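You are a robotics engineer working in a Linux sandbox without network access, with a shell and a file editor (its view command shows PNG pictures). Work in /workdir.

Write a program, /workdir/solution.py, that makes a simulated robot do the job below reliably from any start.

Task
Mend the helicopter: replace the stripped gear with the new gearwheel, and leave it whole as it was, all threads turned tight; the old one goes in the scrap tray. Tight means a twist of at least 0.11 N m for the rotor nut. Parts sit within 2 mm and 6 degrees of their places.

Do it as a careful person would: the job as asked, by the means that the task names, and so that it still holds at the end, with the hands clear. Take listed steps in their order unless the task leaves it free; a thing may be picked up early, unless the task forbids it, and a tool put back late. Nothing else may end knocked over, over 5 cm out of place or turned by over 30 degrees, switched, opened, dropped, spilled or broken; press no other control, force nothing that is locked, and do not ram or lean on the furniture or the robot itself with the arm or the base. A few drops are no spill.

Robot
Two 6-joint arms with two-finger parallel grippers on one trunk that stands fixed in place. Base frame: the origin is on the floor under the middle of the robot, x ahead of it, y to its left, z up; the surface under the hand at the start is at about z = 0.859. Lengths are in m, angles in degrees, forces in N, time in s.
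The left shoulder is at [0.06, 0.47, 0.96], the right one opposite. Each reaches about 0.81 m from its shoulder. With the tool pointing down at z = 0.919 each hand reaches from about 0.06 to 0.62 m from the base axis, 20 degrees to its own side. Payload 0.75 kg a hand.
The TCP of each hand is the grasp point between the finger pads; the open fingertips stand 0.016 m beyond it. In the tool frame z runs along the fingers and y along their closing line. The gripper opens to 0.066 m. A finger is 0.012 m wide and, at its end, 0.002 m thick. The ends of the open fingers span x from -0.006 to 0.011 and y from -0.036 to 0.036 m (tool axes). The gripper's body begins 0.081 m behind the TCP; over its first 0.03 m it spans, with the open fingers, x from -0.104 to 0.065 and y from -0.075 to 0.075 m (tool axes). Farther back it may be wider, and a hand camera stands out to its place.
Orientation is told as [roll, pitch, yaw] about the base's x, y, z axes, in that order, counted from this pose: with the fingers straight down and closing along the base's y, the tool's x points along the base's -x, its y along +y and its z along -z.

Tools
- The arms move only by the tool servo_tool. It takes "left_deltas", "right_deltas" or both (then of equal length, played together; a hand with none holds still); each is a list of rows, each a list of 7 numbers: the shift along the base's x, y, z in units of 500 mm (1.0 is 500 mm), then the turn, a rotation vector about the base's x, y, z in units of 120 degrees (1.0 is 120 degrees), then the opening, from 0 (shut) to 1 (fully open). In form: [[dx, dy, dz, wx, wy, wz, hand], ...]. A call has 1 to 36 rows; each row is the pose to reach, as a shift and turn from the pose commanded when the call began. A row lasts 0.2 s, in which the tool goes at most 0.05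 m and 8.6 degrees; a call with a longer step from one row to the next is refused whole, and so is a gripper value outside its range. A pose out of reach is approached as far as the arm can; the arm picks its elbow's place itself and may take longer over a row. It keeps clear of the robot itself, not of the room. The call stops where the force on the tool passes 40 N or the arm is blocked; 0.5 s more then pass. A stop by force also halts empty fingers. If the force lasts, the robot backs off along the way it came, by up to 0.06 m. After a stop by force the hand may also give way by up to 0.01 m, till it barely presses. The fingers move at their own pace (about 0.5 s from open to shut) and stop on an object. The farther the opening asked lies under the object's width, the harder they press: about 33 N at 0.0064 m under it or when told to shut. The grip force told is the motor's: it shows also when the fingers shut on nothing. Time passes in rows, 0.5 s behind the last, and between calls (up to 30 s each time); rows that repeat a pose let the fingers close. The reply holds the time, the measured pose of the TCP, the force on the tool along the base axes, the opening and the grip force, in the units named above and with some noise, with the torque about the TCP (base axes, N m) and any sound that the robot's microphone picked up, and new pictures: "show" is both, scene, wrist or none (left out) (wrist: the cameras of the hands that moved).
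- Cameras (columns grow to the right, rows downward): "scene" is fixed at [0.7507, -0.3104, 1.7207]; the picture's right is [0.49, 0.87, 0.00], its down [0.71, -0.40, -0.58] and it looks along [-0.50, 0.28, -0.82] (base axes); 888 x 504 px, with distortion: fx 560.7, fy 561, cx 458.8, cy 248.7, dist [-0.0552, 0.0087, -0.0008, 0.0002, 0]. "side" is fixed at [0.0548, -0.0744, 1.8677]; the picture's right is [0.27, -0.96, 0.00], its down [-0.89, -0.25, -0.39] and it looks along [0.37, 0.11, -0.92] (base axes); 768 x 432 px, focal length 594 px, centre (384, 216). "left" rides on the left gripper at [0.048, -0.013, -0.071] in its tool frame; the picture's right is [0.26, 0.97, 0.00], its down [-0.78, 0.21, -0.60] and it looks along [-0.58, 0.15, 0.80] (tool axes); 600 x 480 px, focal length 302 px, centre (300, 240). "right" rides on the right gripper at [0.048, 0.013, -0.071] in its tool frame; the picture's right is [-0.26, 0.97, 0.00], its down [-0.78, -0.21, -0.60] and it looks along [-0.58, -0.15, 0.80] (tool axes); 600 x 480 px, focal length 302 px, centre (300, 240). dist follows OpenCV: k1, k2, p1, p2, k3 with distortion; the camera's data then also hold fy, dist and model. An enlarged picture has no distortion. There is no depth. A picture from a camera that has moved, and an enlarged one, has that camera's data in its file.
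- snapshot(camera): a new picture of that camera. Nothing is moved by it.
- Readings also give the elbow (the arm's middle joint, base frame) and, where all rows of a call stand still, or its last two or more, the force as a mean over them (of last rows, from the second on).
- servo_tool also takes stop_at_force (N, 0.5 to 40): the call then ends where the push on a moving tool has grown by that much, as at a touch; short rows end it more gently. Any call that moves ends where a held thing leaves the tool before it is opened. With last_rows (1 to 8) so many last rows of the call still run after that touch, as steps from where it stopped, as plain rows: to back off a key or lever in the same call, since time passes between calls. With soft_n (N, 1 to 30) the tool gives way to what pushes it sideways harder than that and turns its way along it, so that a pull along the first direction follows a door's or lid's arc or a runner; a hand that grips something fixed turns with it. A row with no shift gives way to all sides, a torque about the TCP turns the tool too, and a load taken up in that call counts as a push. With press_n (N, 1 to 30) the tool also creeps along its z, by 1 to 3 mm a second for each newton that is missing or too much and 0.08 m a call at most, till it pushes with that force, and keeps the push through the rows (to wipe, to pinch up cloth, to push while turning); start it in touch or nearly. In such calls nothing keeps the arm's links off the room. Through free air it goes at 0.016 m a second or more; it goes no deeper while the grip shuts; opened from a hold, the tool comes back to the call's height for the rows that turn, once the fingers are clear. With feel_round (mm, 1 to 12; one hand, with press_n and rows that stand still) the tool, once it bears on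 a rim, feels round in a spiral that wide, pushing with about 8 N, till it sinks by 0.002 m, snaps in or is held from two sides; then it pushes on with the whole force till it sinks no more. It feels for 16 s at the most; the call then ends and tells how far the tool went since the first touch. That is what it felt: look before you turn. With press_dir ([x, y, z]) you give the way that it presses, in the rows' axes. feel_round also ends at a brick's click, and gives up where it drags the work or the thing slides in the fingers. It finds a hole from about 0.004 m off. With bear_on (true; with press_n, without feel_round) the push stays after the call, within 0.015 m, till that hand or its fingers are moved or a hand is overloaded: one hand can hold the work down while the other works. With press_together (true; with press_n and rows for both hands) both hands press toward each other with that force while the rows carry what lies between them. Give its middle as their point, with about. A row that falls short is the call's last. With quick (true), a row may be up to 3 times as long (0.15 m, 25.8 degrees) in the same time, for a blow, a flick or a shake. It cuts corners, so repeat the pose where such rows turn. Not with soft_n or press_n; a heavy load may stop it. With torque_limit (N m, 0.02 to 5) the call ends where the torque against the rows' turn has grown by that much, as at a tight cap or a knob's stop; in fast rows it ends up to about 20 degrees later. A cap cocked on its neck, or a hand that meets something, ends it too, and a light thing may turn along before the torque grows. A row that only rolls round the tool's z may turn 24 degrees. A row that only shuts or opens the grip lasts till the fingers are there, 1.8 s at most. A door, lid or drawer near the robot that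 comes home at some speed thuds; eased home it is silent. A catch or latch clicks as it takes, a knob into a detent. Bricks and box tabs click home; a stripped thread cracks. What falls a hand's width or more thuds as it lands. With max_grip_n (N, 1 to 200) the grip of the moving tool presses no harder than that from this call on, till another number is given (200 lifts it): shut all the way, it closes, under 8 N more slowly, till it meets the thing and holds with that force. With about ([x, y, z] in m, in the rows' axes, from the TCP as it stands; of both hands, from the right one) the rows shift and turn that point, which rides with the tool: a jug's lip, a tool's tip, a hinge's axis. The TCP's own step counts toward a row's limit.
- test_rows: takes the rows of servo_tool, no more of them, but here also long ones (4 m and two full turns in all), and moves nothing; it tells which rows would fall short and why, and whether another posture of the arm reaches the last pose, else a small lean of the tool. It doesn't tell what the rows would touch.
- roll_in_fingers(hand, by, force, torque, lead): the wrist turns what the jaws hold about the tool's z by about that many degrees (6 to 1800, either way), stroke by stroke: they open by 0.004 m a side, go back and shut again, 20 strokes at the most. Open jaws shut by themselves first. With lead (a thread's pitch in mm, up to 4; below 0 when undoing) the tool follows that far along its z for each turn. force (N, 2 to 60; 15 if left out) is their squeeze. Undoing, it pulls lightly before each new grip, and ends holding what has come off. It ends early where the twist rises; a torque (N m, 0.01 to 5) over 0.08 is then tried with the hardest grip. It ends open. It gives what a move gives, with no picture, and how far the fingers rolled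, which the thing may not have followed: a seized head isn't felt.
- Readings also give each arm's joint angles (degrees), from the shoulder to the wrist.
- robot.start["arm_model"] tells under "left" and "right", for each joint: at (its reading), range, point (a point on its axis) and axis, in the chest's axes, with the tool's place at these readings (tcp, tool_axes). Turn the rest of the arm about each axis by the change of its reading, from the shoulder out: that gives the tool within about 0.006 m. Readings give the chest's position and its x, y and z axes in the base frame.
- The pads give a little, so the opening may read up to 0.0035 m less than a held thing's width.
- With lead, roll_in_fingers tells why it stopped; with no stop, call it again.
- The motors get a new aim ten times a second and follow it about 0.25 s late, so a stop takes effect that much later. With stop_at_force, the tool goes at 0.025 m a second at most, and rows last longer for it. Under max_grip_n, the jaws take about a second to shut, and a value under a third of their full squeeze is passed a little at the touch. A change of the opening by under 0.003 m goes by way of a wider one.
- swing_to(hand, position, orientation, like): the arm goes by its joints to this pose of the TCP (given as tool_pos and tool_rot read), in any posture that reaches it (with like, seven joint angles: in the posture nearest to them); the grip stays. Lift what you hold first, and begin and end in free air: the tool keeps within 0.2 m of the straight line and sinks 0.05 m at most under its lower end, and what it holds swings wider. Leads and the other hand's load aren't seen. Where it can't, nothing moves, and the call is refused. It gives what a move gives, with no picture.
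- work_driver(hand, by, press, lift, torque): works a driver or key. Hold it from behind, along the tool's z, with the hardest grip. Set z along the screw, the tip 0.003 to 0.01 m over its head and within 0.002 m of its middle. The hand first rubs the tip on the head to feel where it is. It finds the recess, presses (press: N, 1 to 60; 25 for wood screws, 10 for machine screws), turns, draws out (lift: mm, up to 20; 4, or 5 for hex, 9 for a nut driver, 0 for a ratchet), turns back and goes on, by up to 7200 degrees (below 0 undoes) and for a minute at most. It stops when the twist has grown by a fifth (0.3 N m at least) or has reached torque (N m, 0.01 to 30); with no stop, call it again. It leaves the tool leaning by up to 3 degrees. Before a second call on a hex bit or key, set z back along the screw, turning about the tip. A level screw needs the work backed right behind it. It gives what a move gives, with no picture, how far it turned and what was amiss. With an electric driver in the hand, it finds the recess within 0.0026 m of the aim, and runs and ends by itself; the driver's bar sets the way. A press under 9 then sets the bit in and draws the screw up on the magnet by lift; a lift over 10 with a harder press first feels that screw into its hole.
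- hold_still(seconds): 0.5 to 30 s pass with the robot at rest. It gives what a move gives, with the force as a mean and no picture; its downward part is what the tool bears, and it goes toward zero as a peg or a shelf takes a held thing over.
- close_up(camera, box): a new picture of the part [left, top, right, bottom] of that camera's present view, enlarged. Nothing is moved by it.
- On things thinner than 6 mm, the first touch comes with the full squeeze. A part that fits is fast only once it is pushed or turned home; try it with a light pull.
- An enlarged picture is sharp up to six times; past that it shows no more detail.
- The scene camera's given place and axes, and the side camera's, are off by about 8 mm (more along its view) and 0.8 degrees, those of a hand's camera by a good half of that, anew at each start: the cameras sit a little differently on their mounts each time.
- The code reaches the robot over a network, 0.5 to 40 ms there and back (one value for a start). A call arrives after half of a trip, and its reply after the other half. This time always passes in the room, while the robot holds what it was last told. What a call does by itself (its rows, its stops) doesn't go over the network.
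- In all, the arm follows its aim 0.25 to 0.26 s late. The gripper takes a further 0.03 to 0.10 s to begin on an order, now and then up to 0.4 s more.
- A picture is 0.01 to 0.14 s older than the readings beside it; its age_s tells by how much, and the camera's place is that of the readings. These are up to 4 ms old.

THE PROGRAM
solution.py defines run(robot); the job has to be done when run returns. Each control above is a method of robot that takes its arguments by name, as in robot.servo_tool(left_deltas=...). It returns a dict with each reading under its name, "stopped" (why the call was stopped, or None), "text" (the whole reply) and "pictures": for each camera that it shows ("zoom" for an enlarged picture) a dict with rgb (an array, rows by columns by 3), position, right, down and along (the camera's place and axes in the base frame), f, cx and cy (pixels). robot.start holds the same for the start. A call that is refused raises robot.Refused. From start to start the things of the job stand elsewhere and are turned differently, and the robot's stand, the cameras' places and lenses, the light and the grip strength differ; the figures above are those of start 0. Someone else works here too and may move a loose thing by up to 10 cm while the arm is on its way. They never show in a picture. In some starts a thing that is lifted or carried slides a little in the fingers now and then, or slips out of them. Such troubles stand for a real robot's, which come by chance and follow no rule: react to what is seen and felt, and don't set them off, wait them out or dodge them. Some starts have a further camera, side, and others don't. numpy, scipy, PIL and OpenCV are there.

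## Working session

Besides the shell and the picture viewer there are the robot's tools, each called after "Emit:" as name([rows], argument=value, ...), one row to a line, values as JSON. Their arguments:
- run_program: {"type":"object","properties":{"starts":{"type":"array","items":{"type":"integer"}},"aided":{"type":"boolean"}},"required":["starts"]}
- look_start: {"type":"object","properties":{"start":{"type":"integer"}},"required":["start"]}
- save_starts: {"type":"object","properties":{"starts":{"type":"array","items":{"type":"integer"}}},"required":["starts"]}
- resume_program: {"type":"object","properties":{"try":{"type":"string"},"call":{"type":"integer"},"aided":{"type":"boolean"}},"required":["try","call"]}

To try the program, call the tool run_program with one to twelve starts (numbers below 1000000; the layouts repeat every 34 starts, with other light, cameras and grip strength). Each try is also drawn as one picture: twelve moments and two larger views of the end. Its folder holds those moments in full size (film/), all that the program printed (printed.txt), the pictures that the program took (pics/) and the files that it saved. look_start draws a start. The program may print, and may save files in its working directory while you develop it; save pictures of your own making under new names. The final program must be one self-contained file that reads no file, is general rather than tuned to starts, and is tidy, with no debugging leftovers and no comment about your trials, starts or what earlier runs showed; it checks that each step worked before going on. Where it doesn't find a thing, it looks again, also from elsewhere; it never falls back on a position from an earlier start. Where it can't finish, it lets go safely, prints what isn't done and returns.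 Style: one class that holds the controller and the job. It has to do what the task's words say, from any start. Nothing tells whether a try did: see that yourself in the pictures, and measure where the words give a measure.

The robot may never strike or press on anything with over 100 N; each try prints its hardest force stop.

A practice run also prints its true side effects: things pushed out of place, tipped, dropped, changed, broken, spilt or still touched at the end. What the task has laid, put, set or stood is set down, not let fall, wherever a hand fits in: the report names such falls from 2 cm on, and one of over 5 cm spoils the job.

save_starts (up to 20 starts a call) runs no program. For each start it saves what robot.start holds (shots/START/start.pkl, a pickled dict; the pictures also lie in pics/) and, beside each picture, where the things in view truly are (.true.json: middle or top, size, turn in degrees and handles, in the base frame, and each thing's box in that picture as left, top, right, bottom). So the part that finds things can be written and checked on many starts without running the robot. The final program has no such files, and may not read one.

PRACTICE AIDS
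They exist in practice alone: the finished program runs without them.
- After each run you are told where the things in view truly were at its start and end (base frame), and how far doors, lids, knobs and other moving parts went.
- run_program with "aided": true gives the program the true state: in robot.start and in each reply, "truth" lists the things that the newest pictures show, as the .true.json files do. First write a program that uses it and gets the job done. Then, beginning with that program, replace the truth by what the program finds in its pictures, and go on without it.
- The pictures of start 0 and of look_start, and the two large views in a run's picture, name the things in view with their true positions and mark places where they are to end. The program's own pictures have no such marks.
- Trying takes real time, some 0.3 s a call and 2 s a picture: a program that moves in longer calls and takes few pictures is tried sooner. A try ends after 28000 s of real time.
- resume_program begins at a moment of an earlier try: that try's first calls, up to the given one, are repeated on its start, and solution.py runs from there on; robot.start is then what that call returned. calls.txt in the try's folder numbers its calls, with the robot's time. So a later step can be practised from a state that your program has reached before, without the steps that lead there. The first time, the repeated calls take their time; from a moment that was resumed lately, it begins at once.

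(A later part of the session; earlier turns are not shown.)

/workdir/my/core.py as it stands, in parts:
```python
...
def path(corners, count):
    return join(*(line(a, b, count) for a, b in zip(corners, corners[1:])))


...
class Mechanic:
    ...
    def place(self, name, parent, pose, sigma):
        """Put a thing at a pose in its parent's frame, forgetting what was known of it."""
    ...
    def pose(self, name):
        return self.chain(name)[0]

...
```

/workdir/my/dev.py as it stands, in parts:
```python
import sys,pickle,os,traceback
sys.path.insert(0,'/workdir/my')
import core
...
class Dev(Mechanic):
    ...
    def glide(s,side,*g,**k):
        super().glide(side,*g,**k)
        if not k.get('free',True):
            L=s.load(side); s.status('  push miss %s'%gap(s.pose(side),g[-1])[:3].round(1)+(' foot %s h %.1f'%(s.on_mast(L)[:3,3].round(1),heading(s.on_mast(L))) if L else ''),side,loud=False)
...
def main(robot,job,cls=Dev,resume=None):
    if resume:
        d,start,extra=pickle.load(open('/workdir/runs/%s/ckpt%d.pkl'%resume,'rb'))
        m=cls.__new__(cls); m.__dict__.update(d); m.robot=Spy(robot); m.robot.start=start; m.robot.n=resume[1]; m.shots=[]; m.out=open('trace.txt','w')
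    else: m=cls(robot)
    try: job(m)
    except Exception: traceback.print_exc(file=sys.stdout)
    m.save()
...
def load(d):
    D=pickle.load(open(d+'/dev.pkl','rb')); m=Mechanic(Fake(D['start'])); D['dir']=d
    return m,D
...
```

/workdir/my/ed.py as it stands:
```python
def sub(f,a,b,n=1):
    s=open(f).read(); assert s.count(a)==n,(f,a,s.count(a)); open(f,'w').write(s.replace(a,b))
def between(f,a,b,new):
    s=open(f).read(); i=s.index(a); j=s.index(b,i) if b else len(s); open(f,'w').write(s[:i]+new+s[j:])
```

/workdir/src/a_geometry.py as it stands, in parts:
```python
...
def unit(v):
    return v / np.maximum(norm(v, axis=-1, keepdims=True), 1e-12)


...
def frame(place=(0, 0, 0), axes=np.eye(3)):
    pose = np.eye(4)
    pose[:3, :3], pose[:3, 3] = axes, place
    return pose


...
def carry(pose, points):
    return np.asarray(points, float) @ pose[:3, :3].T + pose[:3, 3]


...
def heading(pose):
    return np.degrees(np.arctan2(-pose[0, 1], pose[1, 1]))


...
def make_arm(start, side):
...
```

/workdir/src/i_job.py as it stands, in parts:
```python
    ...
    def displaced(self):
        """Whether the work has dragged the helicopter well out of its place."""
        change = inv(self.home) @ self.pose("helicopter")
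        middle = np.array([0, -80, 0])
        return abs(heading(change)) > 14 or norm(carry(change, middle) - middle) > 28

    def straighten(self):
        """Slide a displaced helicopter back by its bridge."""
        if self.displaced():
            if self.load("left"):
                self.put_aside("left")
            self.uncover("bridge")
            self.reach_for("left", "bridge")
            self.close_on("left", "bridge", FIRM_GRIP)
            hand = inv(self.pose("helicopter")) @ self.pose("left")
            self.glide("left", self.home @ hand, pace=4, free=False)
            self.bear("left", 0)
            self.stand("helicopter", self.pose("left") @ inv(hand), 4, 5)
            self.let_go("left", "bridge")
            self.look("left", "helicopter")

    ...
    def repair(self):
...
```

Emit:
run_program(starts=[2,9,23], aided=true)

```text
start 2: the program ran to its end; ended at 930 s after 449 calls; force stops 0; side effects: none; picture: runs/030_start2/film.png
truly, at the start (base frame, m): gearwheel middle [0.278, 0.238, 0.876], turned 64.0 degrees; bearing bridge middle [0.398, 0.07, 0.945], turned -90.0 degrees; swashplate middle [0.398, 0.07, 0.961], turned -90.0 degrees; rotor head middle [0.398, 0.07, 0.985], turned -90.0 degrees; rotor nut middle [0.398, 0.07, 1.006], turned -90.0 degrees; stripped gear middle [0.398, 0.07, 0.928], turned -90.0 degrees; scrap tray top [0.363, -0.315, 0.872], turned -90.0 degrees; model helicopter middle [0.398, -0.008, 0.938], turned -90.0 degrees; scrap tray middle [0.363, -0.315, 0.881], turned -90.0 degrees; brass wool ball middle [0.57, -0.09, 0.888], turned -90.0 degrees; nut driver middle [0.555, 0.22, 0.877], turned 180.0 degrees; speed controller board middle [0.59, 0.09, 0.882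], turned -90.0 degrees
truly, at the end (base frame, m): gearwheel middle [0.278, 0.238, 0.876], turned 64.0 degrees; bearing bridge middle [0.405, 0.053, 0.945], turned -74.0 degrees; swashplate middle [0.404, 0.053, 0.961], turned -74.0 degrees; rotor head middle [0.394, 0.512, 0.883], turned -74.0 degrees; rotor nut middle [0.444, 0.29, 0.874], turned -95.0 degrees; stripped gear middle [0.404, 0.053, 0.928], turned -74.0 degrees; scrap tray top [0.363, -0.315, 0.872], turned -90.0 degrees; white battery minus lead middle [0.559, 0.583, 0.872]; scrap tray middle [0.363, -0.315, 0.881], turned -90.0 degrees; white battery plug middle [0.557, 0.51, 0.872], turned 179.0 degrees; white battery plus lead middle [0.566, 0.583, 0.872]; flight battery middle [0.558, 0.679, 0.883], turned -91.0 degrees; tape measure hook middle [0.517, 0.834, 0.881], slid to -0.0 (shut 0.0, open 0.05); orange battery minus lead middle [0.629, 0.623, 0.872]; tape measure middle [0.504, 0.854, 0.881], turned -114.0 degrees; orange battery plug middle [0.631, 0.55, 0.872], turned -178.0 degrees
truly, parts that move: tape measure hook slides from 0 (shut) to 50 (open) mm: -0 at the start, -0 to -0 on the way, -0 at the end; pitch stick turns from 0 (shut) to 27 (open) degrees: -0 at the start, -0 to -0 on the way, -0 at the end; roll gimbal turns from 0 (shut) to 25 (open) degrees: 0 at the start, 0 to 0 on the way, 0 at the end; drone battery socket turns from 0 (shut) to 25 (open) degrees: -0 at the start, -0 to -0 on the way, -0 at the end; rear left motor turns from 0 (shut) to 360 (open) degrees: -0 at the start, -0 to -0 on the way, -0 at the end; temperature dial turns from 0 (shut) to 240 (open) degrees: 0 at the start, 0 to 0 on the way, 0 at the end; throttle stick turns from -27 (shut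) to 27 (open) degrees: -27 at the start, -27 to -27 on the way, -27 at the end; transmitter power switch turns from -12 (shut) to 12 (open) degrees: -12 at the start, -12 to -12 on the way, -12 at the end
158 LOWERED nut 2 [0.404, 0.46, 0.874] -2.0 0
175 LOWERED nut 1 [0.406, 0.458, 0.88] 30.0 90
191 LOWERED nut 0 [0.406, 0.458, 0.876] 52.0 174
191 FLIPPED [0.406, 0.458, 0.876] 174
213 LOWERED nut 2 [0.414, 0.469, 0.874] -7.0 180
230 LOWERED nut 1 [0.412, 0.466, 0.88] -30.0 90
246 LOWERED nut 0 [0.412, 0.467, 0.874] -52.0 0
267 LOWERED nut 0 [0.442, 0.344, 0.874] -83.0 0
Trying again: the left hand does not get to its place.
389 LOWERED nut 0 [0.444, 0.29, 0.874] -95.0 0
Stopped: the left arm does not reach so far. Not done: start the nut; tighten the nut; see that all parts sit right.

start 9: the program ran to its end; ended at 921 s after 517 calls; force stops 0; side effects: none; picture: runs/030_start9/film.png
truly, at the start (base frame, m): gearwheel middle [0.431, 0.344, 0.876], turned 110.0 degrees; bearing bridge middle [0.398, 0.07, 0.945], turned -90.0 degrees; swashplate middle [0.398, 0.07, 0.961], turned -90.0 degrees; rotor head middle [0.398, 0.07, 0.985], turned -90.0 degrees; rotor nut middle [0.398, 0.07, 1.006], turned -90.0 degrees; stripped gear middle [0.398, 0.07, 0.928], turned -90.0 degrees; scrap tray top [0.363, -0.315, 0.872], turned -90.0 degrees; model helicopter middle [0.398, -0.008, 0.938], turned -90.0 degrees; scrap tray middle [0.363, -0.315, 0.881], turned -90.0 degrees; nut driver middle [0.555, 0.22, 0.877], turned 180.0 degrees; brass wool ball middle [0.57, -0.09, 0.888], turned -90.0 degrees; speed controller board middle [0.59, 0.09, 0.882], turned -90.0 degrees; flight battery middle [0.615, 0.291, 0.883], turned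 91.0 degrees
truly, at the end (base frame, m): gearwheel middle [0.431, 0.344, 0.876], turned 110.0 degrees; bearing bridge middle [0.388, 0.074, 0.945], turned -94.0 degrees; swashplate middle [0.388, 0.074, 0.961], turned -94.0 degrees; rotor head middle [0.388, 0.074, 0.985], turned -94.0 degrees; rotor nut middle [0.389, 0.074, 1.006], turned -7.0 degrees; stripped gear middle [0.389, 0.074, 0.928], turned -94.0 degrees; scrap tray top [0.363, -0.315, 0.872], turned -90.0 degrees; white battery minus lead middle [0.559, 0.583, 0.872]; white battery plug middle [0.557, 0.51, 0.872], turned 179.0 degrees; white battery plus lead middle [0.566, 0.583, 0.872]; flight battery middle [0.558, 0.679, 0.883], turned -91.0 degrees; scrap tray middle [0.363, -0.315, 0.881], turned -90.0 degrees; orange battery minus lead middle [0.629, 0.623, 0.872]; orange battery plug middle [0.631, 0.55, 0.872], turned -178.0 degrees; blue battery plug middle [0.61, 0.46, 0.872], turned 1.0 degrees; tape measure middle [0.504, 0.854, 0.881], turned -114.0 degrees
truly, parts that move: tape measure hook slides from 0 (shut) to 50 (open) mm: -0 at the start, -0 to -0 on the way, -0 at the end; pitch stick turns from 0 (shut) to 27 (open) degrees: -0 at the start, -0 to -0 on the way, -0 at the end; roll gimbal turns from 0 (shut) to 25 (open) degrees: 0 at the start, 0 to 0 on the way, 0 at the end; drone battery socket turns from 0 (shut) to 25 (open) degrees: -0 at the start, -0 to -0 on the way, -0 at the end; rear left motor turns from 0 (shut) to 360 (open) degrees: -0 at the start, -0 to -0 on the way, -0 at the end; throttle stick turns from -27 (shut) to 27 (open) degrees: -27 at the start, -27 to -27 on the way, -27 at the end; soldering station switch turns from -12 (shut) to 12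 (open) degrees: -12 at the start, -12 to -12 on the way, -12 at the end; temperature dial turns from 0 (shut) to 240 (open) degrees: 0 at the start, 0 to 0 on the way, 0 at the end
155 SLIP nut g 7.5 height 12 on mast [ 11. 479.] moved (tool x,y) [-3. -3.] ([0.395, 0.55, 0.874], 0)
156 LOWERED nut 2 [0.395, 0.55, 0.874] -16.0 0
Trying again: the nut slipped out of the fingers.
185 LOWERED nut 2 [0.397, 0.506, 0.874] -45.0 0
202 LOWERED nut 1 [0.396, 0.501, 0.88] -31.0 90
219 LOWERED nut 2 [0.396, 0.504, 0.876] -8.0 173
241 LOWERED nut 2 [0.398, 0.505, 0.875] -13.0 180
257 LOWERED nut 1 [0.395, 0.501, 0.88] -30.0 90
278 LOWERED nut 0 [0.396, 0.503, 0.874] -53.0 0
The nut is tight at about 0.20 N m.
The helicopter is mended.

start 23: the program ran to its end; ended at 715 s after 348 calls; force stops 0; side effects: none; picture: runs/030_start23/film.png
truly, at the start (base frame, m): gearwheel middle [0.35, 0.325, 0.876], turned -56.0 degrees; bearing bridge middle [0.448, 0.12, 0.945], turned -90.0 degrees; swashplate middle [0.448, 0.12, 0.961], turned -90.0 degrees; rotor head middle [0.448, 0.12, 0.985], turned -90.0 degrees; rotor nut middle [0.448, 0.12, 1.006], turned -90.0 degrees; stripped gear middle [0.448, 0.12, 0.928], turned -90.0 degrees; scrap tray top [0.413, -0.265, 0.872], turned -90.0 degrees; model helicopter middle [0.448, 0.042, 0.938], turned -90.0 degrees; scrap tray middle [0.413, -0.265, 0.881], turned -90.0 degrees; brass wool ball middle [0.62, -0.04, 0.888], turned -90.0 degrees; nut driver middle [0.605, 0.27, 0.877], turned 180.0 degrees; speed controller board middle [0.64, 0.14, 0.882], turned -90.0 degrees
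truly, at the end (base frame, m): gearwheel middle [0.35, 0.325, 0.876], turned -56.0 degrees; bearing bridge middle [0.457, 0.102, 0.945], turned -73.0 degrees; swashplate middle [0.51, 0.533, 0.877], turned 30.0 degrees; rotor head middle [0.434, 0.461, 0.883], turned -91.0 degrees; rotor nut middle [0.511, 0.378, 0.874], turned -172.0 degrees; stripped gear middle [0.456, 0.102, 0.928], turned -73.0 degrees; scrap tray top [0.413, -0.265, 0.872], turned -90.0 degrees; white battery plug middle [0.607, 0.56, 0.872], turned 179.0 degrees; white battery minus lead middle [0.609, 0.633, 0.872]; white battery plus lead middle [0.616, 0.633, 0.872]; scrap tray middle [0.413, -0.265, 0.881], turned -90.0 degrees; flight battery middle [0.608, 0.729, 0.883], turned -91.0 degrees
truly, parts that move: pitch stick turns from 0 (shut) to 27 (open) degrees: -0 at the start, -0 to -0 on the way, -0 at the end; roll gimbal turns from 0 (shut) to 25 (open) degrees: 0 at the start, 0 to 0 on the way, 0 at the end; tape measure hook slides from 0 (shut) to 50 (open) mm: -0 at the start, -0 to -0 on the way, -0 at the end; rear left motor turns from 0 (shut) to 360 (open) degrees: -0 at the start, -0 to -0 on the way, -0 at the end; temperature dial turns from 0 (shut) to 240 (open) degrees: 0 at the start, 0 to 0 on the way, 0 at the end; throttle stick turns from -27 (shut) to 27 (open) degrees: -27 at the start, -27 to -27 on the way, -27 at the end; transmitter power switch turns from -12 (shut) to 12 (open) degrees: -12 at the start, -12 to -12 on the way, -12 at the end; yaw gimbal turns from 0 (shut) to 25 (open) degrees: 0 at the start, 0 to 0 on the way, 0 at the end
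154 LOWERED nut 2 [0.452, 0.481, 0.874] 179.0 0
171 LOWERED nut 1 [0.453, 0.478, 0.88] -150.0 90
187 LOWERED nut 0 [0.453, 0.479, 0.876] -127.0 173
187 FLIPPED [0.453, 0.479, 0.876] 173
208 LOWERED nut 2 [0.45, 0.479, 0.874] -126.0 180
224 LOWERED nut 1 [0.449, 0.48, 0.88] -150.0 90
240 LOWERED nut 0 [0.451, 0.479, 0.874] -173.0 0
261 LOWERED nut 0 [0.511, 0.378, 0.874] -172.0 0
Stopped: the left arm does not reach so far. Not done: start the nut; tighten the nut; see that all parts sit right.
```

```bash
cd /workdir; tail -75 runs/030_start2/trace.txt | cut -c1-200; echo; tail -22 runs/030_start23/trace.txt | cut -c1-200
```

```text
319   settle 0 [ 0.6 -0.2  0.7]
321   shut tip [ 0.33  0.68 74.03] yaw -90.4 tilt 0.1 F [0.4, -2.2, -0.3] Tz -0.01 w 19.5 g 23.6 
322   push miss [-1.5 -1.1 -0.1] tip [ 9.69 -5.24 74.02] yaw -72.8 tilt 0.4 F [-10.2, 11.7, 0.7] Tz -0.14 w 19.5 g 23.4 
326   see#72 helicopter in None True [0.49] [396.8  55.5 867.8] h 16.6 t 0.0 [0.428, -0.012, 0.938] -73.0 0
326 grip ('left', 'swashplate', False) (-90, 0)
329   see#73 swashplate in None True [0.53] [504.8 362.8 868.2] h 89.3 t 0.0 [0.507, 0.371, 0.877] 0.0 0
331   see#74 swashplate in None True [0.58] [504.4 363.2 868.2] h 89.1 t 0.0 [0.507, 0.371, 0.877] 0.0 0
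332   settle 0 [0.5 0.9 0. ]
334   shut tip [192.44 264.36   3.88] yaw -1.3 tilt 0.2 F [5.5, -1.5, -0.2] Tz 0.0 w 34.0 g 4.9 
335   push miss [ 0.1 -0.1  0.6] foot [191.2 264.7   9. ] h 72.5 tip [192.46 264.25  12.5 ] yaw -1.3 tilt 0.2 F [-1.5, -0.4, -4.9] Tz -0.01 w 34.0 g 4.7 
336   push miss [-0.1 -0.1  0.1] foot [191.1 264.7  30.1] h 72.5 tip [192.33 264.33  33.64] yaw -1.2 tilt 0.2 F [-0.5, -0.3, -5.2] Tz -0.02 w 34.0 g 4.8 
338   see#75 swashplate in left True [0.6] [ 3.4 -0.1 18.9] h -90.5 t 179.8 [0.508, 0.372, 0.907] 0.0 0
341   see#77 swashplate in left True [0.48] [ 3.3  0.  19.1] h -90.6 t 179.6 [0.405, 0.062, 1.015] -73.0 1
341   see#77 helicopter in None True [0.49] [396.6  55.8 867.9] h 16.6 t 0.0 [0.428, -0.012, 0.938] -73.0 0
357   settle 15 [ -1.7   1.5 -17. ]
357 MISHAP start_nut  the left hand does not get to its place
357 spot ('left', 'swashplate', False) [200. 262.] 107
360   see#79 swashplate in left True [0.14, 0.57] [ 2.5  0.1 10.7] h -90.6 t 173.0 [0.516, 0.373, 0.9] 17.0 6
361   push miss [ 1.  -1.3  4.6] foot [200.2 260.9   6.7] h 89.8 tip [199.05 260.58   1.53] yaw 15.8 tilt 6.8 F [-10.3, 1.3, 4.0] Tz 0.01 w 34.0 g 4.8 
365   see#80 swashplate in None True [0.58] [514.1 362.2 868. ] h 106.7 t 0.0 [0.517, 0.371, 0.877] 17.0 0
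365 LOWERED swashplate  [0.517, 0.371, 0.877] 17.0 0
365 grip ('left', 'nut', False) (0, 0)
368   see#81 nut/0 in None True [0.83] [440.4 336.1 867.4] h 119.1 t 0.0 [0.442, 0.344, 0.874] -83.0 0
370   see#82 nut/0 in None True [0.71] [440.7 336.8 867.2] h 119.1 t 0.0 [0.442, 0.344, 0.874] -83.0 0
374   settle 3 [1.  0.3 0. ]
376   shut tip [120.68 257.74   1.77] yaw 0.3 tilt 0.1 F [1.5, -1.2, 0.1] Tz 0.03 w 25.6 g 6.1 
377   push miss [-0.1  0.6  0.4] foot [122.7 257.8   7.5] h 102.5 tip [120.74 258.39  10.19] yaw 0.2 tilt 0.3 F [0.4, 0.0, -4.7] Tz -0.04 w 25.6 g 5.9 
378   push miss [-0.8 -0.2  0.4] foot [121.8 257.3  30.4] h 102.0 tip [119.84 257.83  33.07] yaw -0.2 tilt 0.1 F [-0.8, -0.3, -4.9] Tz 0.05 w 25.6 g 5.9 
380   see#83 nut/0 in left True [0.66] [ 1.   0.2 18.2] h -118.9 t 179.4 [0.442, 0.344, 0.906] -83.0 0
381 spot ('left', 'nut', False) [107. 205.] 107
384   see#85 nut/0 in left True [0.63] [ 0.8  0.1 18.6] h -118.9 t 179.4 [0.444, 0.291, 0.889] -95.0 1
385   push miss [ 1.  -0.4  1.5] foot [108.2 204.4  -1.5] h 89.8 tip [106.16 205.37   0.99] yaw -12.5 tilt 0.8 F [3.5, -0.2, 6.7] Tz 0.08 w 25.6 g 5.9 
389   see#86 nut/0 in None True [0.77] [442.  282.6 867.6] h 106.3 t 0.0 [0.444, 0.29, 0.874] -95.0 0
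389 LOWERED nut 0 [0.444, 0.29, 0.874] -95.0 0
389 grip ('left', 'swashplate', False) (-90, 0)
392   see#87 swashplate in None True [0.51] [514.9 362.4 868.5] h 106.7 t 0.0 [0.517, 0.371, 0.877] 17.0 0
394   see#88 swashplate in None True [0.57] [514.9 362.5 868.6] h 106.4 t 0.0 [0.517, 0.371, 0.877] 17.0 0
398   settle 3 [-0.5  1.1  0. ]
400   shut tip [200.44 261.1    4.26] yaw 16.8 tilt 0.3 F [-0.2, 0.6, 0.8] Tz 0.03 w 33.6 g 6.8 
401   push miss [-0.2 -0.4  0.7] foot [200.5 260.8   9.2] h 89.8 tip [200.03 260.76  13.  ] yaw 16.7 tilt 0.4 F [-0.1, -0.1, -4.3] Tz 0.02 w 33.6 g 6.3 
402   push miss [-1.  -0.3 -0.1] foot [199.8 261.2  29.9] h 89.8 tip [199.35 261.14  33.75] yaw 16.8 tilt 0.4 F [-0.8, -0.2, -4.9] Tz 0.04 w 33.6 g 6.9 
404   see#89 swashplate in left True [0.59] [ 2.5 -0.1 19.7] h -89.7 t 179.3 [0.516, 0.371, 0.907] 17.0 0
407   see#91 swashplate in left True [0.51] [ 2.7 -0.1 19.6] h -89.8 t 179.6 [0.409, 0.062, 1.018] -73.0 0
407   see#91 helicopter in None True [0.46, 0.45] [396.5  56.3 868. ] h 16.6 t 0.0 [0.427, -0.012, 0.938] -73.0 0
411   settle 3 [ 0.4 -0.1  2. ]
413   push miss [-0.6 -0.4  2.8] foot [ -0.6  -0.5 134.8] h -0.3 tip [ -0.56  -0.27 137.98] yaw -73.4 tilt 1.5 F [12.2, -14.1, 5.1] Tz 0.04 w 32.9 g 21.5 
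414   push miss [-0.2 -0.1  2.8] foot [ -0.2  -0.2 125.8] h -0.1 tip [ -0.11  -0.03 129.  ] yaw -73.3 tilt 1.5 F [12.1, -13.0, 3.9] Tz -0.09 w 32.9 g 21.3 
415   push miss [-0.4 -0.1  1.6] foot [ -0.4  -0.2 101.5] h 0.2 tip [ -0.35   0.   104.75] yaw -73.0 tilt 1.4 F [11.2, -13.9, 3.5] Tz -0.08 w 32.9 g 21.9 
416   see#93 swashplate in left True [0.42, 0.41] [ 3.  -0.  19.3] h -89.7 t 178.7 [0.404, 0.062, 0.979] -73.0 1
416   see#93 helicopter in None True [0.45, 0.45] [396.5  56.2 868. ] h 16.7 t 0.0 [0.427, -0.012, 0.938] -73.0 0
417   push miss [-0.2 -0.2  1.7] foot [-0.2 -0.3 98.7] h -0.4 tip [ -0.2   -0.11 102.04] yaw -73.4 tilt 1.8 F [10.3, -13.7, 2.7] Tz 0.05 w 32.9 g 22.0 
418   push miss [0.2 0.1 3.2] foot [ 0.3 -0.1 83.7] h 0.1 tip [ 0.3   0.01 87.05] yaw -72.9 tilt 1.7 F [1.6, -1.8, 7.9] Tz -0.07 w 32.9 g 22.0 
422   see#94 helicopter in None True [0.45, 0.45] [396.4  56.3 867.9] h 16.6 t 0.0 [0.427, -0.012, 0.938] -73.0 0
422   see#94 swashplate in helicopter True [0.45, 0.45, 0.45] [ 0.1 -0.  84.1] h -0.3 t 0.0 [0.404, 0.062, 0.961] -73.0 0
423 grip ('left', 'rotor head', False) (-90, 0)
426   see#96 rotor head in None True [0.68] [377.7 409.1 869. ] h -0.6 t 0.0 [0.379, 0.415, 0.883] -90.0 0
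428   see#97 rotor head in None True [0.67] [378.  409.9 868.9] h -0.6 t 0.0 [0.379, 0.415, 0.883] -90.0 0
429   settle 0 [-0.7 -0.5 -1. ]
431   shut tip [ 81.85 344.    13.47] yaw -90.7 tilt 0.1 F [-1.6, -0.2, 0.0] Tz 0.04 w 17.2 g 6.8 
432   push miss [-1.3  0.3 -0.4] foot [ 80.8 345.1   8.3] h -17.2 tip [ 80.67 344.68  21.1 ] yaw -90.7 tilt 0.1 F [-1.5, 0.0, -4.7] Tz 0.02 w 17.2 g 6.7 
433   push miss [-1.6 -0.5  0.2] foot [ 80.2 344.3  30.2] h -17.8 tip [ 80.15 343.97  42.98] yaw -91.3 tilt 0.3 F [-0.7, 0.0, -4.6] Tz 0.01 w 17.2 g 6.6 
435   see#98 rotor head in left True [0.68] [ 3.3 -0.1 28.5] h -90.2 t 179.8 [0.376, 0.414, 0.913] -91.0 0
438   see#100 rotor head in left True [0.67] [ 3.9 -0.2 28. ] h -90.2 t 179.7 [0.406, 0.065, 1.015] -72.0 1
438   see#100 helicopter in None True [0.23, 0.48] [396.5  48.7 867.9] h 15.6 t 0.1 [0.426, -0.02, 0.938] -74.0 0
439   settle 0 [  2.   10.6 -14.3]
439 MISHAP start_nut  the left arm does not reach so far
439 STEP unload left t=902
439 spot ('left', 'rotor head', False) [123. 443.] 16
442   see#102 rotor head in left True [0.64] [ 4.1 -0.1 27.6] h -90.2 t 179.6 [0.395, 0.513, 0.896] -74.0 0
443   push miss [ 0.9 -0.5  2.4] foot [123.7 441.8  -0.9] h 0.1 tip [123.68 440.72  10.64] yaw -74.7 tilt 0.7 F [-0.5, 1.1, 9.9] Tz 0.0 w 17.3 g 6.6 
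447   see#103 rotor head in None True [0.67] [395.5 507.4 868.7] h 15.3 t 0.0 [0.394, 0.512, 0.883] -74.0 0
447 LOWERED rotor head  [0.394, 0.512, 0.883] -74.0 0
447 STEP rest left t=922
448 STEP unload right t=928
448 STEP rest right t=928

321   see#72 helicopter in None True [0.47] [468.  122.1 868.5] h 17.9 t 0.0 [0.476, 0.037, 0.938] -73.0 0
321 grip ('left', 'swashplate', False) (-90, 0)
324   see#73 swashplate in None True [0.55] [514.3 543.6 867.5] h 91.1 t 0.0 [0.509, 0.531, 0.877] 0.0 0
326   see#74 swashplate in None True [0.61] [514.3 543.4 867.3] h 90.6 t 0.0 [0.509, 0.531, 0.877] 0.0 0
328   settle 1 [ 0.7  0.2 -0.3]
330   shut tip [175.26 386.62   2.25] yaw 0.5 tilt 0.3 F [2.4, 1.4, -0.3] Tz -0.09 w 33.6 g 5.2 
331   push miss [ 0.7 -0.5  2.4] foot [174.6 386.2   9.1] h 72.7 tip [175.8  385.87  12.65] yaw 0.6 tilt 0.7 F [1.3, -0.8, -4.8] Tz 0.03 w 33.6 g 5.4 
332   push miss [-0.1 -0.3  1.7] foot [173.9 386.8  31.7] h 72.6 tip [175.12 386.36  35.22] yaw 0.5 tilt 0.4 F [-0.7, -0.6, -4.8] Tz 0.07 w 33.6 g 4.8 
334   see#75 swashplate in left True [0.66] [ 3.6  0.1 19.4] h -90.3 t 179.6 [0.51, 0.531, 0.911] 0.0 0
337   see#77 swashplate in left True [0.21, 0.3] [ 5.1  0.4 17.3] h -94.7 t 175.9 [0.456, 0.116, 1.01] -65.0 33
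337   see#77 helicopter in None True [0.33, 0.46] [470.6 113.7 868.6] h 17.8 t 0.0 [0.479, 0.028, 0.938] -73.0 0
338   settle 0 [ 0.5 13.3 -9.5]
338 MISHAP start_nut  the left arm does not reach so far
338 STEP unload left t=684
338 spot ('left', 'swashplate', False) [172. 397.] 108
341   see#79 swashplate in left True [0.29, 0.28] [ 5.3  0.4 17. ] h -94.9 t 176.4 [0.507, 0.53, 0.889] 22.0 32
342   push miss [1.5 1.5 2.7] foot [173.7 397.8  -1. ] h 90.3 tip [175.89 397.29   0.01] yaw 13.2 tilt 3.3 F [2.7, 0.2, 4.8] Tz -0.12 w 31.7 g 5.1 
346   see#80 swashplate in None True [0.48] [514.6 545.6 867.8] h 120.7 t 0.0 [0.51, 0.533, 0.877] 30.0 0
346 LOWERED swashplate  [0.51, 0.533, 0.877] 30.0 0
346 STEP rest left t=706
347 STEP unload right t=713
347 STEP rest right t=713
```

```bash
cd /workdir; grep -H "not where it had been\|not on the mast" runs/0[12]*/printed.txt | sort | uniq -c | cut -c1-150; cat > my/t5.py <<'E'
from dev import *
import glob
for d in sorted(glob.glob('/workdir/runs/02[0128]_start*')):
    D=pickle.load(open(d+'/dev.pkl','rb')); last={}; 
    a=make_arm(D['start'],'left'); H=[]
    for n,name,k,r in D['log']:
        for t in r.get('truth') or []:
            if t['name']=='bearing bridge' and abs(t['centre'][2]-.945)<.002 and not H or (t['name']=='bearing bridge' and abs(t['centre'][2]-.945)<.002): H.append(norm(np.array(t['centre'][:2])*1e3-a.shoulder[:2]))
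    print(d[-12:],'r0 %.0f min %.0f max %.0f last %.0f'%(H[0],min(H),max(H),H[-1]))
E
cd my; python3 t5.py
```

```text
      1 runs/014_start0/printed.txt:144 MISHAP undo_nut  the helicopter was not where it had been
      1 runs/014_start0/printed.txt:162 MISHAP lay_aside rotor head the helicopter was not where it had been
      1 runs/014_start0/printed.txt:172 MISHAP lay_aside rotor head the helicopter was not where it had been
      1 runs/014_start0/printed.txt:179 MISHAP lay_aside rotor head the helicopter was not where it had been
      1 runs/014_start0/printed.txt:189 MISHAP lay_aside rotor head the helicopter was not where it had been
      1 runs/014_start0/printed.txt:201 MISHAP lay_aside rotor head the helicopter was not where it had been
      1 runs/014_start0/printed.txt:210 MISHAP lay_aside rotor head the helicopter was not where it had been
      7 runs/014_start0/printed.txt:Trying again: the helicopter was not where it had been.
      1 runs/014_start31/printed.txt:214 MISHAP lay_aside bridge the helicopter was not where it had been
      1 runs/014_start31/printed.txt:Trying again: the helicopter was not where it had been.
      1 runs/014_start32/printed.txt:49 MISHAP undo_nut  the helicopter was not where it had been
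      1 runs/014_start32/printed.txt:Trying again: the helicopter was not where it had been.
      1 runs/015_start19/printed.txt:460 MISHAP mount rotor head the helicopter was not where it had been
      1 runs/015_start19/printed.txt:Trying again: the helicopter was not where it had been.
      1 runs/016_start0/printed.txt:    raise InterruptedError(f"the {name} was not on the mast")
      1 runs/016_start0/printed.txt:InterruptedError: the nut was not on the mast
      1 runs/018_start32/printed.txt:    raise InterruptedError(f"the {base} was not where it had been")
      1 runs/018_start32/printed.txt:InterruptedError: the helicopter was not where it had been
      1 runs/021_start101/printed.txt:306 MISHAP mount bridge the bridge was not where it had been
      1 runs/021_start101/printed.txt:311 MISHAP mount bridge the bridge was not where it had been
      1 runs/021_start101/printed.txt:318 MISHAP mount bridge the bridge was not where it had been
      1 runs/021_start101/printed.txt:325 MISHAP mount bridge the bridge was not where it had been
      1 runs/021_start101/printed.txt:332 MISHAP mount bridge the bridge was not where it had been
      1 runs/021_start101/printed.txt:339 MISHAP mount bridge the bridge was not where it had been
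      1 runs/021_start101/printed.txt:346 MISHAP mount bridge the bridge was not where it had been
      1 runs/021_start101/printed.txt:353 MISHAP mount bridge the bridge was not where it had been
      1 runs/021_start101/printed.txt:360 MISHAP mount bridge the bridge was not where it had been
      9 runs/021_start101/printed.txt:Trying again: the bridge was not where it had been.
      1 runs/021_start103/printed.txt:297 MISHAP mount bridge the bridge was not where it had been
      1 runs/021_start103/printed.txt:Trying again: the bridge was not where it had been.
      1 runs/021_start105/printed.txt:180 MISHAP lay_aside rotor head the rotor head was not where it had been
      1 runs/021_start105/printed.txt:Trying again: the rotor head was not where it had been.
      1 runs/021_start108/printed.txt:248 MISHAP scrap_old_gear  the old gear was not where it had been
      1 runs/021_start108/printed.txt:Trying again: the old gear was not where it had been.
      1 runs/021_start109/printed.txt:217 MISHAP lay_aside bridge the helicopter was not where it had been
      1 runs/021_start109/printed.txt:Trying again: the helicopter was not where it had been.
      1 runs/022_start0/printed.txt:Trying again: the swashplate was not where it had been.
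      1 runs/022_start105/printed.txt:Trying again: the old gear was not where it had been.
      1 runs/022_start109/printed.txt:Trying again: the old gear was not where it had been.
      1 runs/022_start110/printed.txt:Trying again: the old gear was not where it had been.
      2 runs/023_start2/printed.txt:Trying again: the nut was not where it had been.
      2 runs/023_start2/printed.txt:Trying again: the rotor head was not where it had been.
      2 runs/023_start2/printed.txt:Trying again: the swashplate was not where it had been.
      1 runs/023_start23/printed.txt:Trying again: the nut was not where it had been.
      9 runs/025_start2/printed.txt:Trying again: the nut was not where it had been.
      9 runs/025_start23/printed.txt:Trying again: the nut was not where it had been.
      1 runs/027_start203/printed.txt:Trying again: the swashplate was not where it had been.
      1 runs/027_start206/printed.txt:Trying again: the helicopter was not where it had been.
      1 runs/027_start209/printed.txt:Trying again: the helicopter was not where it had been.
      1 runs/027_start212/printed.txt:Trying again: the bridge was not where it had been.
s/020_start0 r0 522 min 502 max 522 last 502
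/020_start19 r0 452 min 448 max 455 last 448
/020_start31 r0 504 min 497 max 511 last 500
s/020_start5 r0 436 min 430 max 436 last 431
021_start101 r0 452 min 450 max 453 last 450
021_start102 r0 523 min 505 max 523 last 505
021_start103 r0 486 min 483 max 490 last 484
021_start104 r0 524 min 502 max 524 last 502
021_start105 r0 523 min 513 max 523 last 513
021_start106 r0 437 min 431 max 438 last 431
021_start107 r0 436 min 436 max 437 last 436
021_start108 r0 420 min 412 max 425 last 413
021_start109 r0 522 min 513 max 522 last 513
021_start110 r0 524 min 520 max 524 last 520
021_start111 r0 524 min 489 max 524 last 489
021_start112 r0 523 min 505 max 523 last 505
s/022_start0 r0 522 min 510 max 527 last 512
022_start101 r0 452 min 445 max 453 last 445
022_start105 r0 523 min 510 max 523 last 510
022_start109 r0 522 min 505 max 522 last 508
022_start110 r0 524 min 513 max 524 last 515
022_start111 r0 524 min 505 max 524 last 505
028_start205 r0 487 min 480 max 487 last 482
028_start206 r0 524 min 522 max 524 last 522
028_start208 r0 437 min 423 max 437 last 423
028_start209 r0 437 min 424 max 438 last 424
028_start212 r0 524 min 510 max 524 last 511
```

```bash
cd /workdir; python3 - <<'E'
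import sys; sys.path.insert(0,'my')
from ed import *
f='src/i_job.py'
sub(f,'''        """Whether the work has dragged the helicopter well out of its place."""
        change = inv(self.home) @ self.pose("helicopter")
        middle = np.array([0, -80, 0])
        return abs(heading(change)) > 14 or norm(carry(change, middle) - middle) > 28
''','''        """Whether the work has dragged the helicopter well out of its place, or out of easy reach."""
        change, middle = inv(self.home) @ self.pose("helicopter"), np.array([0, -80, 0])
        away = [norm((pose[:3, 3] - self.arms["left"].shoulder)[:2]) for pose in (self.pose("helicopter"), self.home)]
        return (abs(heading(change)) > 14 or norm(carry(change, middle) - middle) > 28
                or away[0] > max(525, away[1] + 4))
''')
sub(f,'''            self.glide("left", self.home @ hand, pace=4, free=False)
''','''            nearer = 6 * unit((self.arms["left"].shoulder - self.home[:3, 3]) * (1, 1, 0))
            self.glide("left", frame(nearer) @ self.home @ hand, pace=4, free=False)
''')
E
bash my/build.sh; cd my; timeout 300 python3 dry.py 2 31 | tail -8; cd ..; cat > solution.py <<'E'
import sys; sys.path.insert(0,'/workdir/my')
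from dev import *
def run(robot): main(robot,lambda m:m.repair())
E
```

```text
spot (left, nut, False) [ 88. 231.] -150;grip (left, rotor head, False) (-90, 0);spot (left, rotor head, False) [ -2. 348.] 0;grip (left, swashplate, False) (-90, 0);spot (left, swashplate, False) [ 70. 132.] 90;grip (left, bridge, False) (-90, 0);spot (left, bridge, False) [ 79. 456.] 180;grip (left, old gear, False) (310, 18);spot (left, old gear, True) [-83. -66.] 0;grip (right, old gear, False) (50, 20);grip (left, new gear, False) (310, 0);grip (left, bridge, False) (-90, 0);grip (left, swashplate, False) (-90, 0);grip (left, rotor head, False) (-90, 0);grip (left, nut, False) (310, 0);
spot (left, nut, False) [ -3. 279.] -120;grip (left, rotor head, False) (-90, 0);spot (left, rotor head, False) [ 42. 198.] 0;grip (left, swashplate, False) (-90, 0);spot (left, swashplate, False) [  6. 423.] 180;grip (left, bridge, False) (-90, 0);spot (left, bridge, False) [ -3. 495.] 90;grip (left, old gear, False) (330, 18);spot (left, old gear, True) [ -84. -216.] -30;grip (right, old gear, False) (40, 20);grip (left, new gear, False) (280, 20);grip (left, bridge, False) (-90, 0);grip (left, swashplate, False) (-90, 0);grip (left, rotor head, False) (-90, 0);grip (left, nut, False) (0, 0);
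Stopped: the nut does not take the thread. Not done: start the nut; tighten the nut; see that all parts sit right.
2 calls 636 pics 187 t 1105 cpu 46
Stopped: the nut does not take the thread. Not done: start the nut; tighten the nut; see that all parts sit right.
31 calls 639 pics 187 t 1117 cpu 46
```

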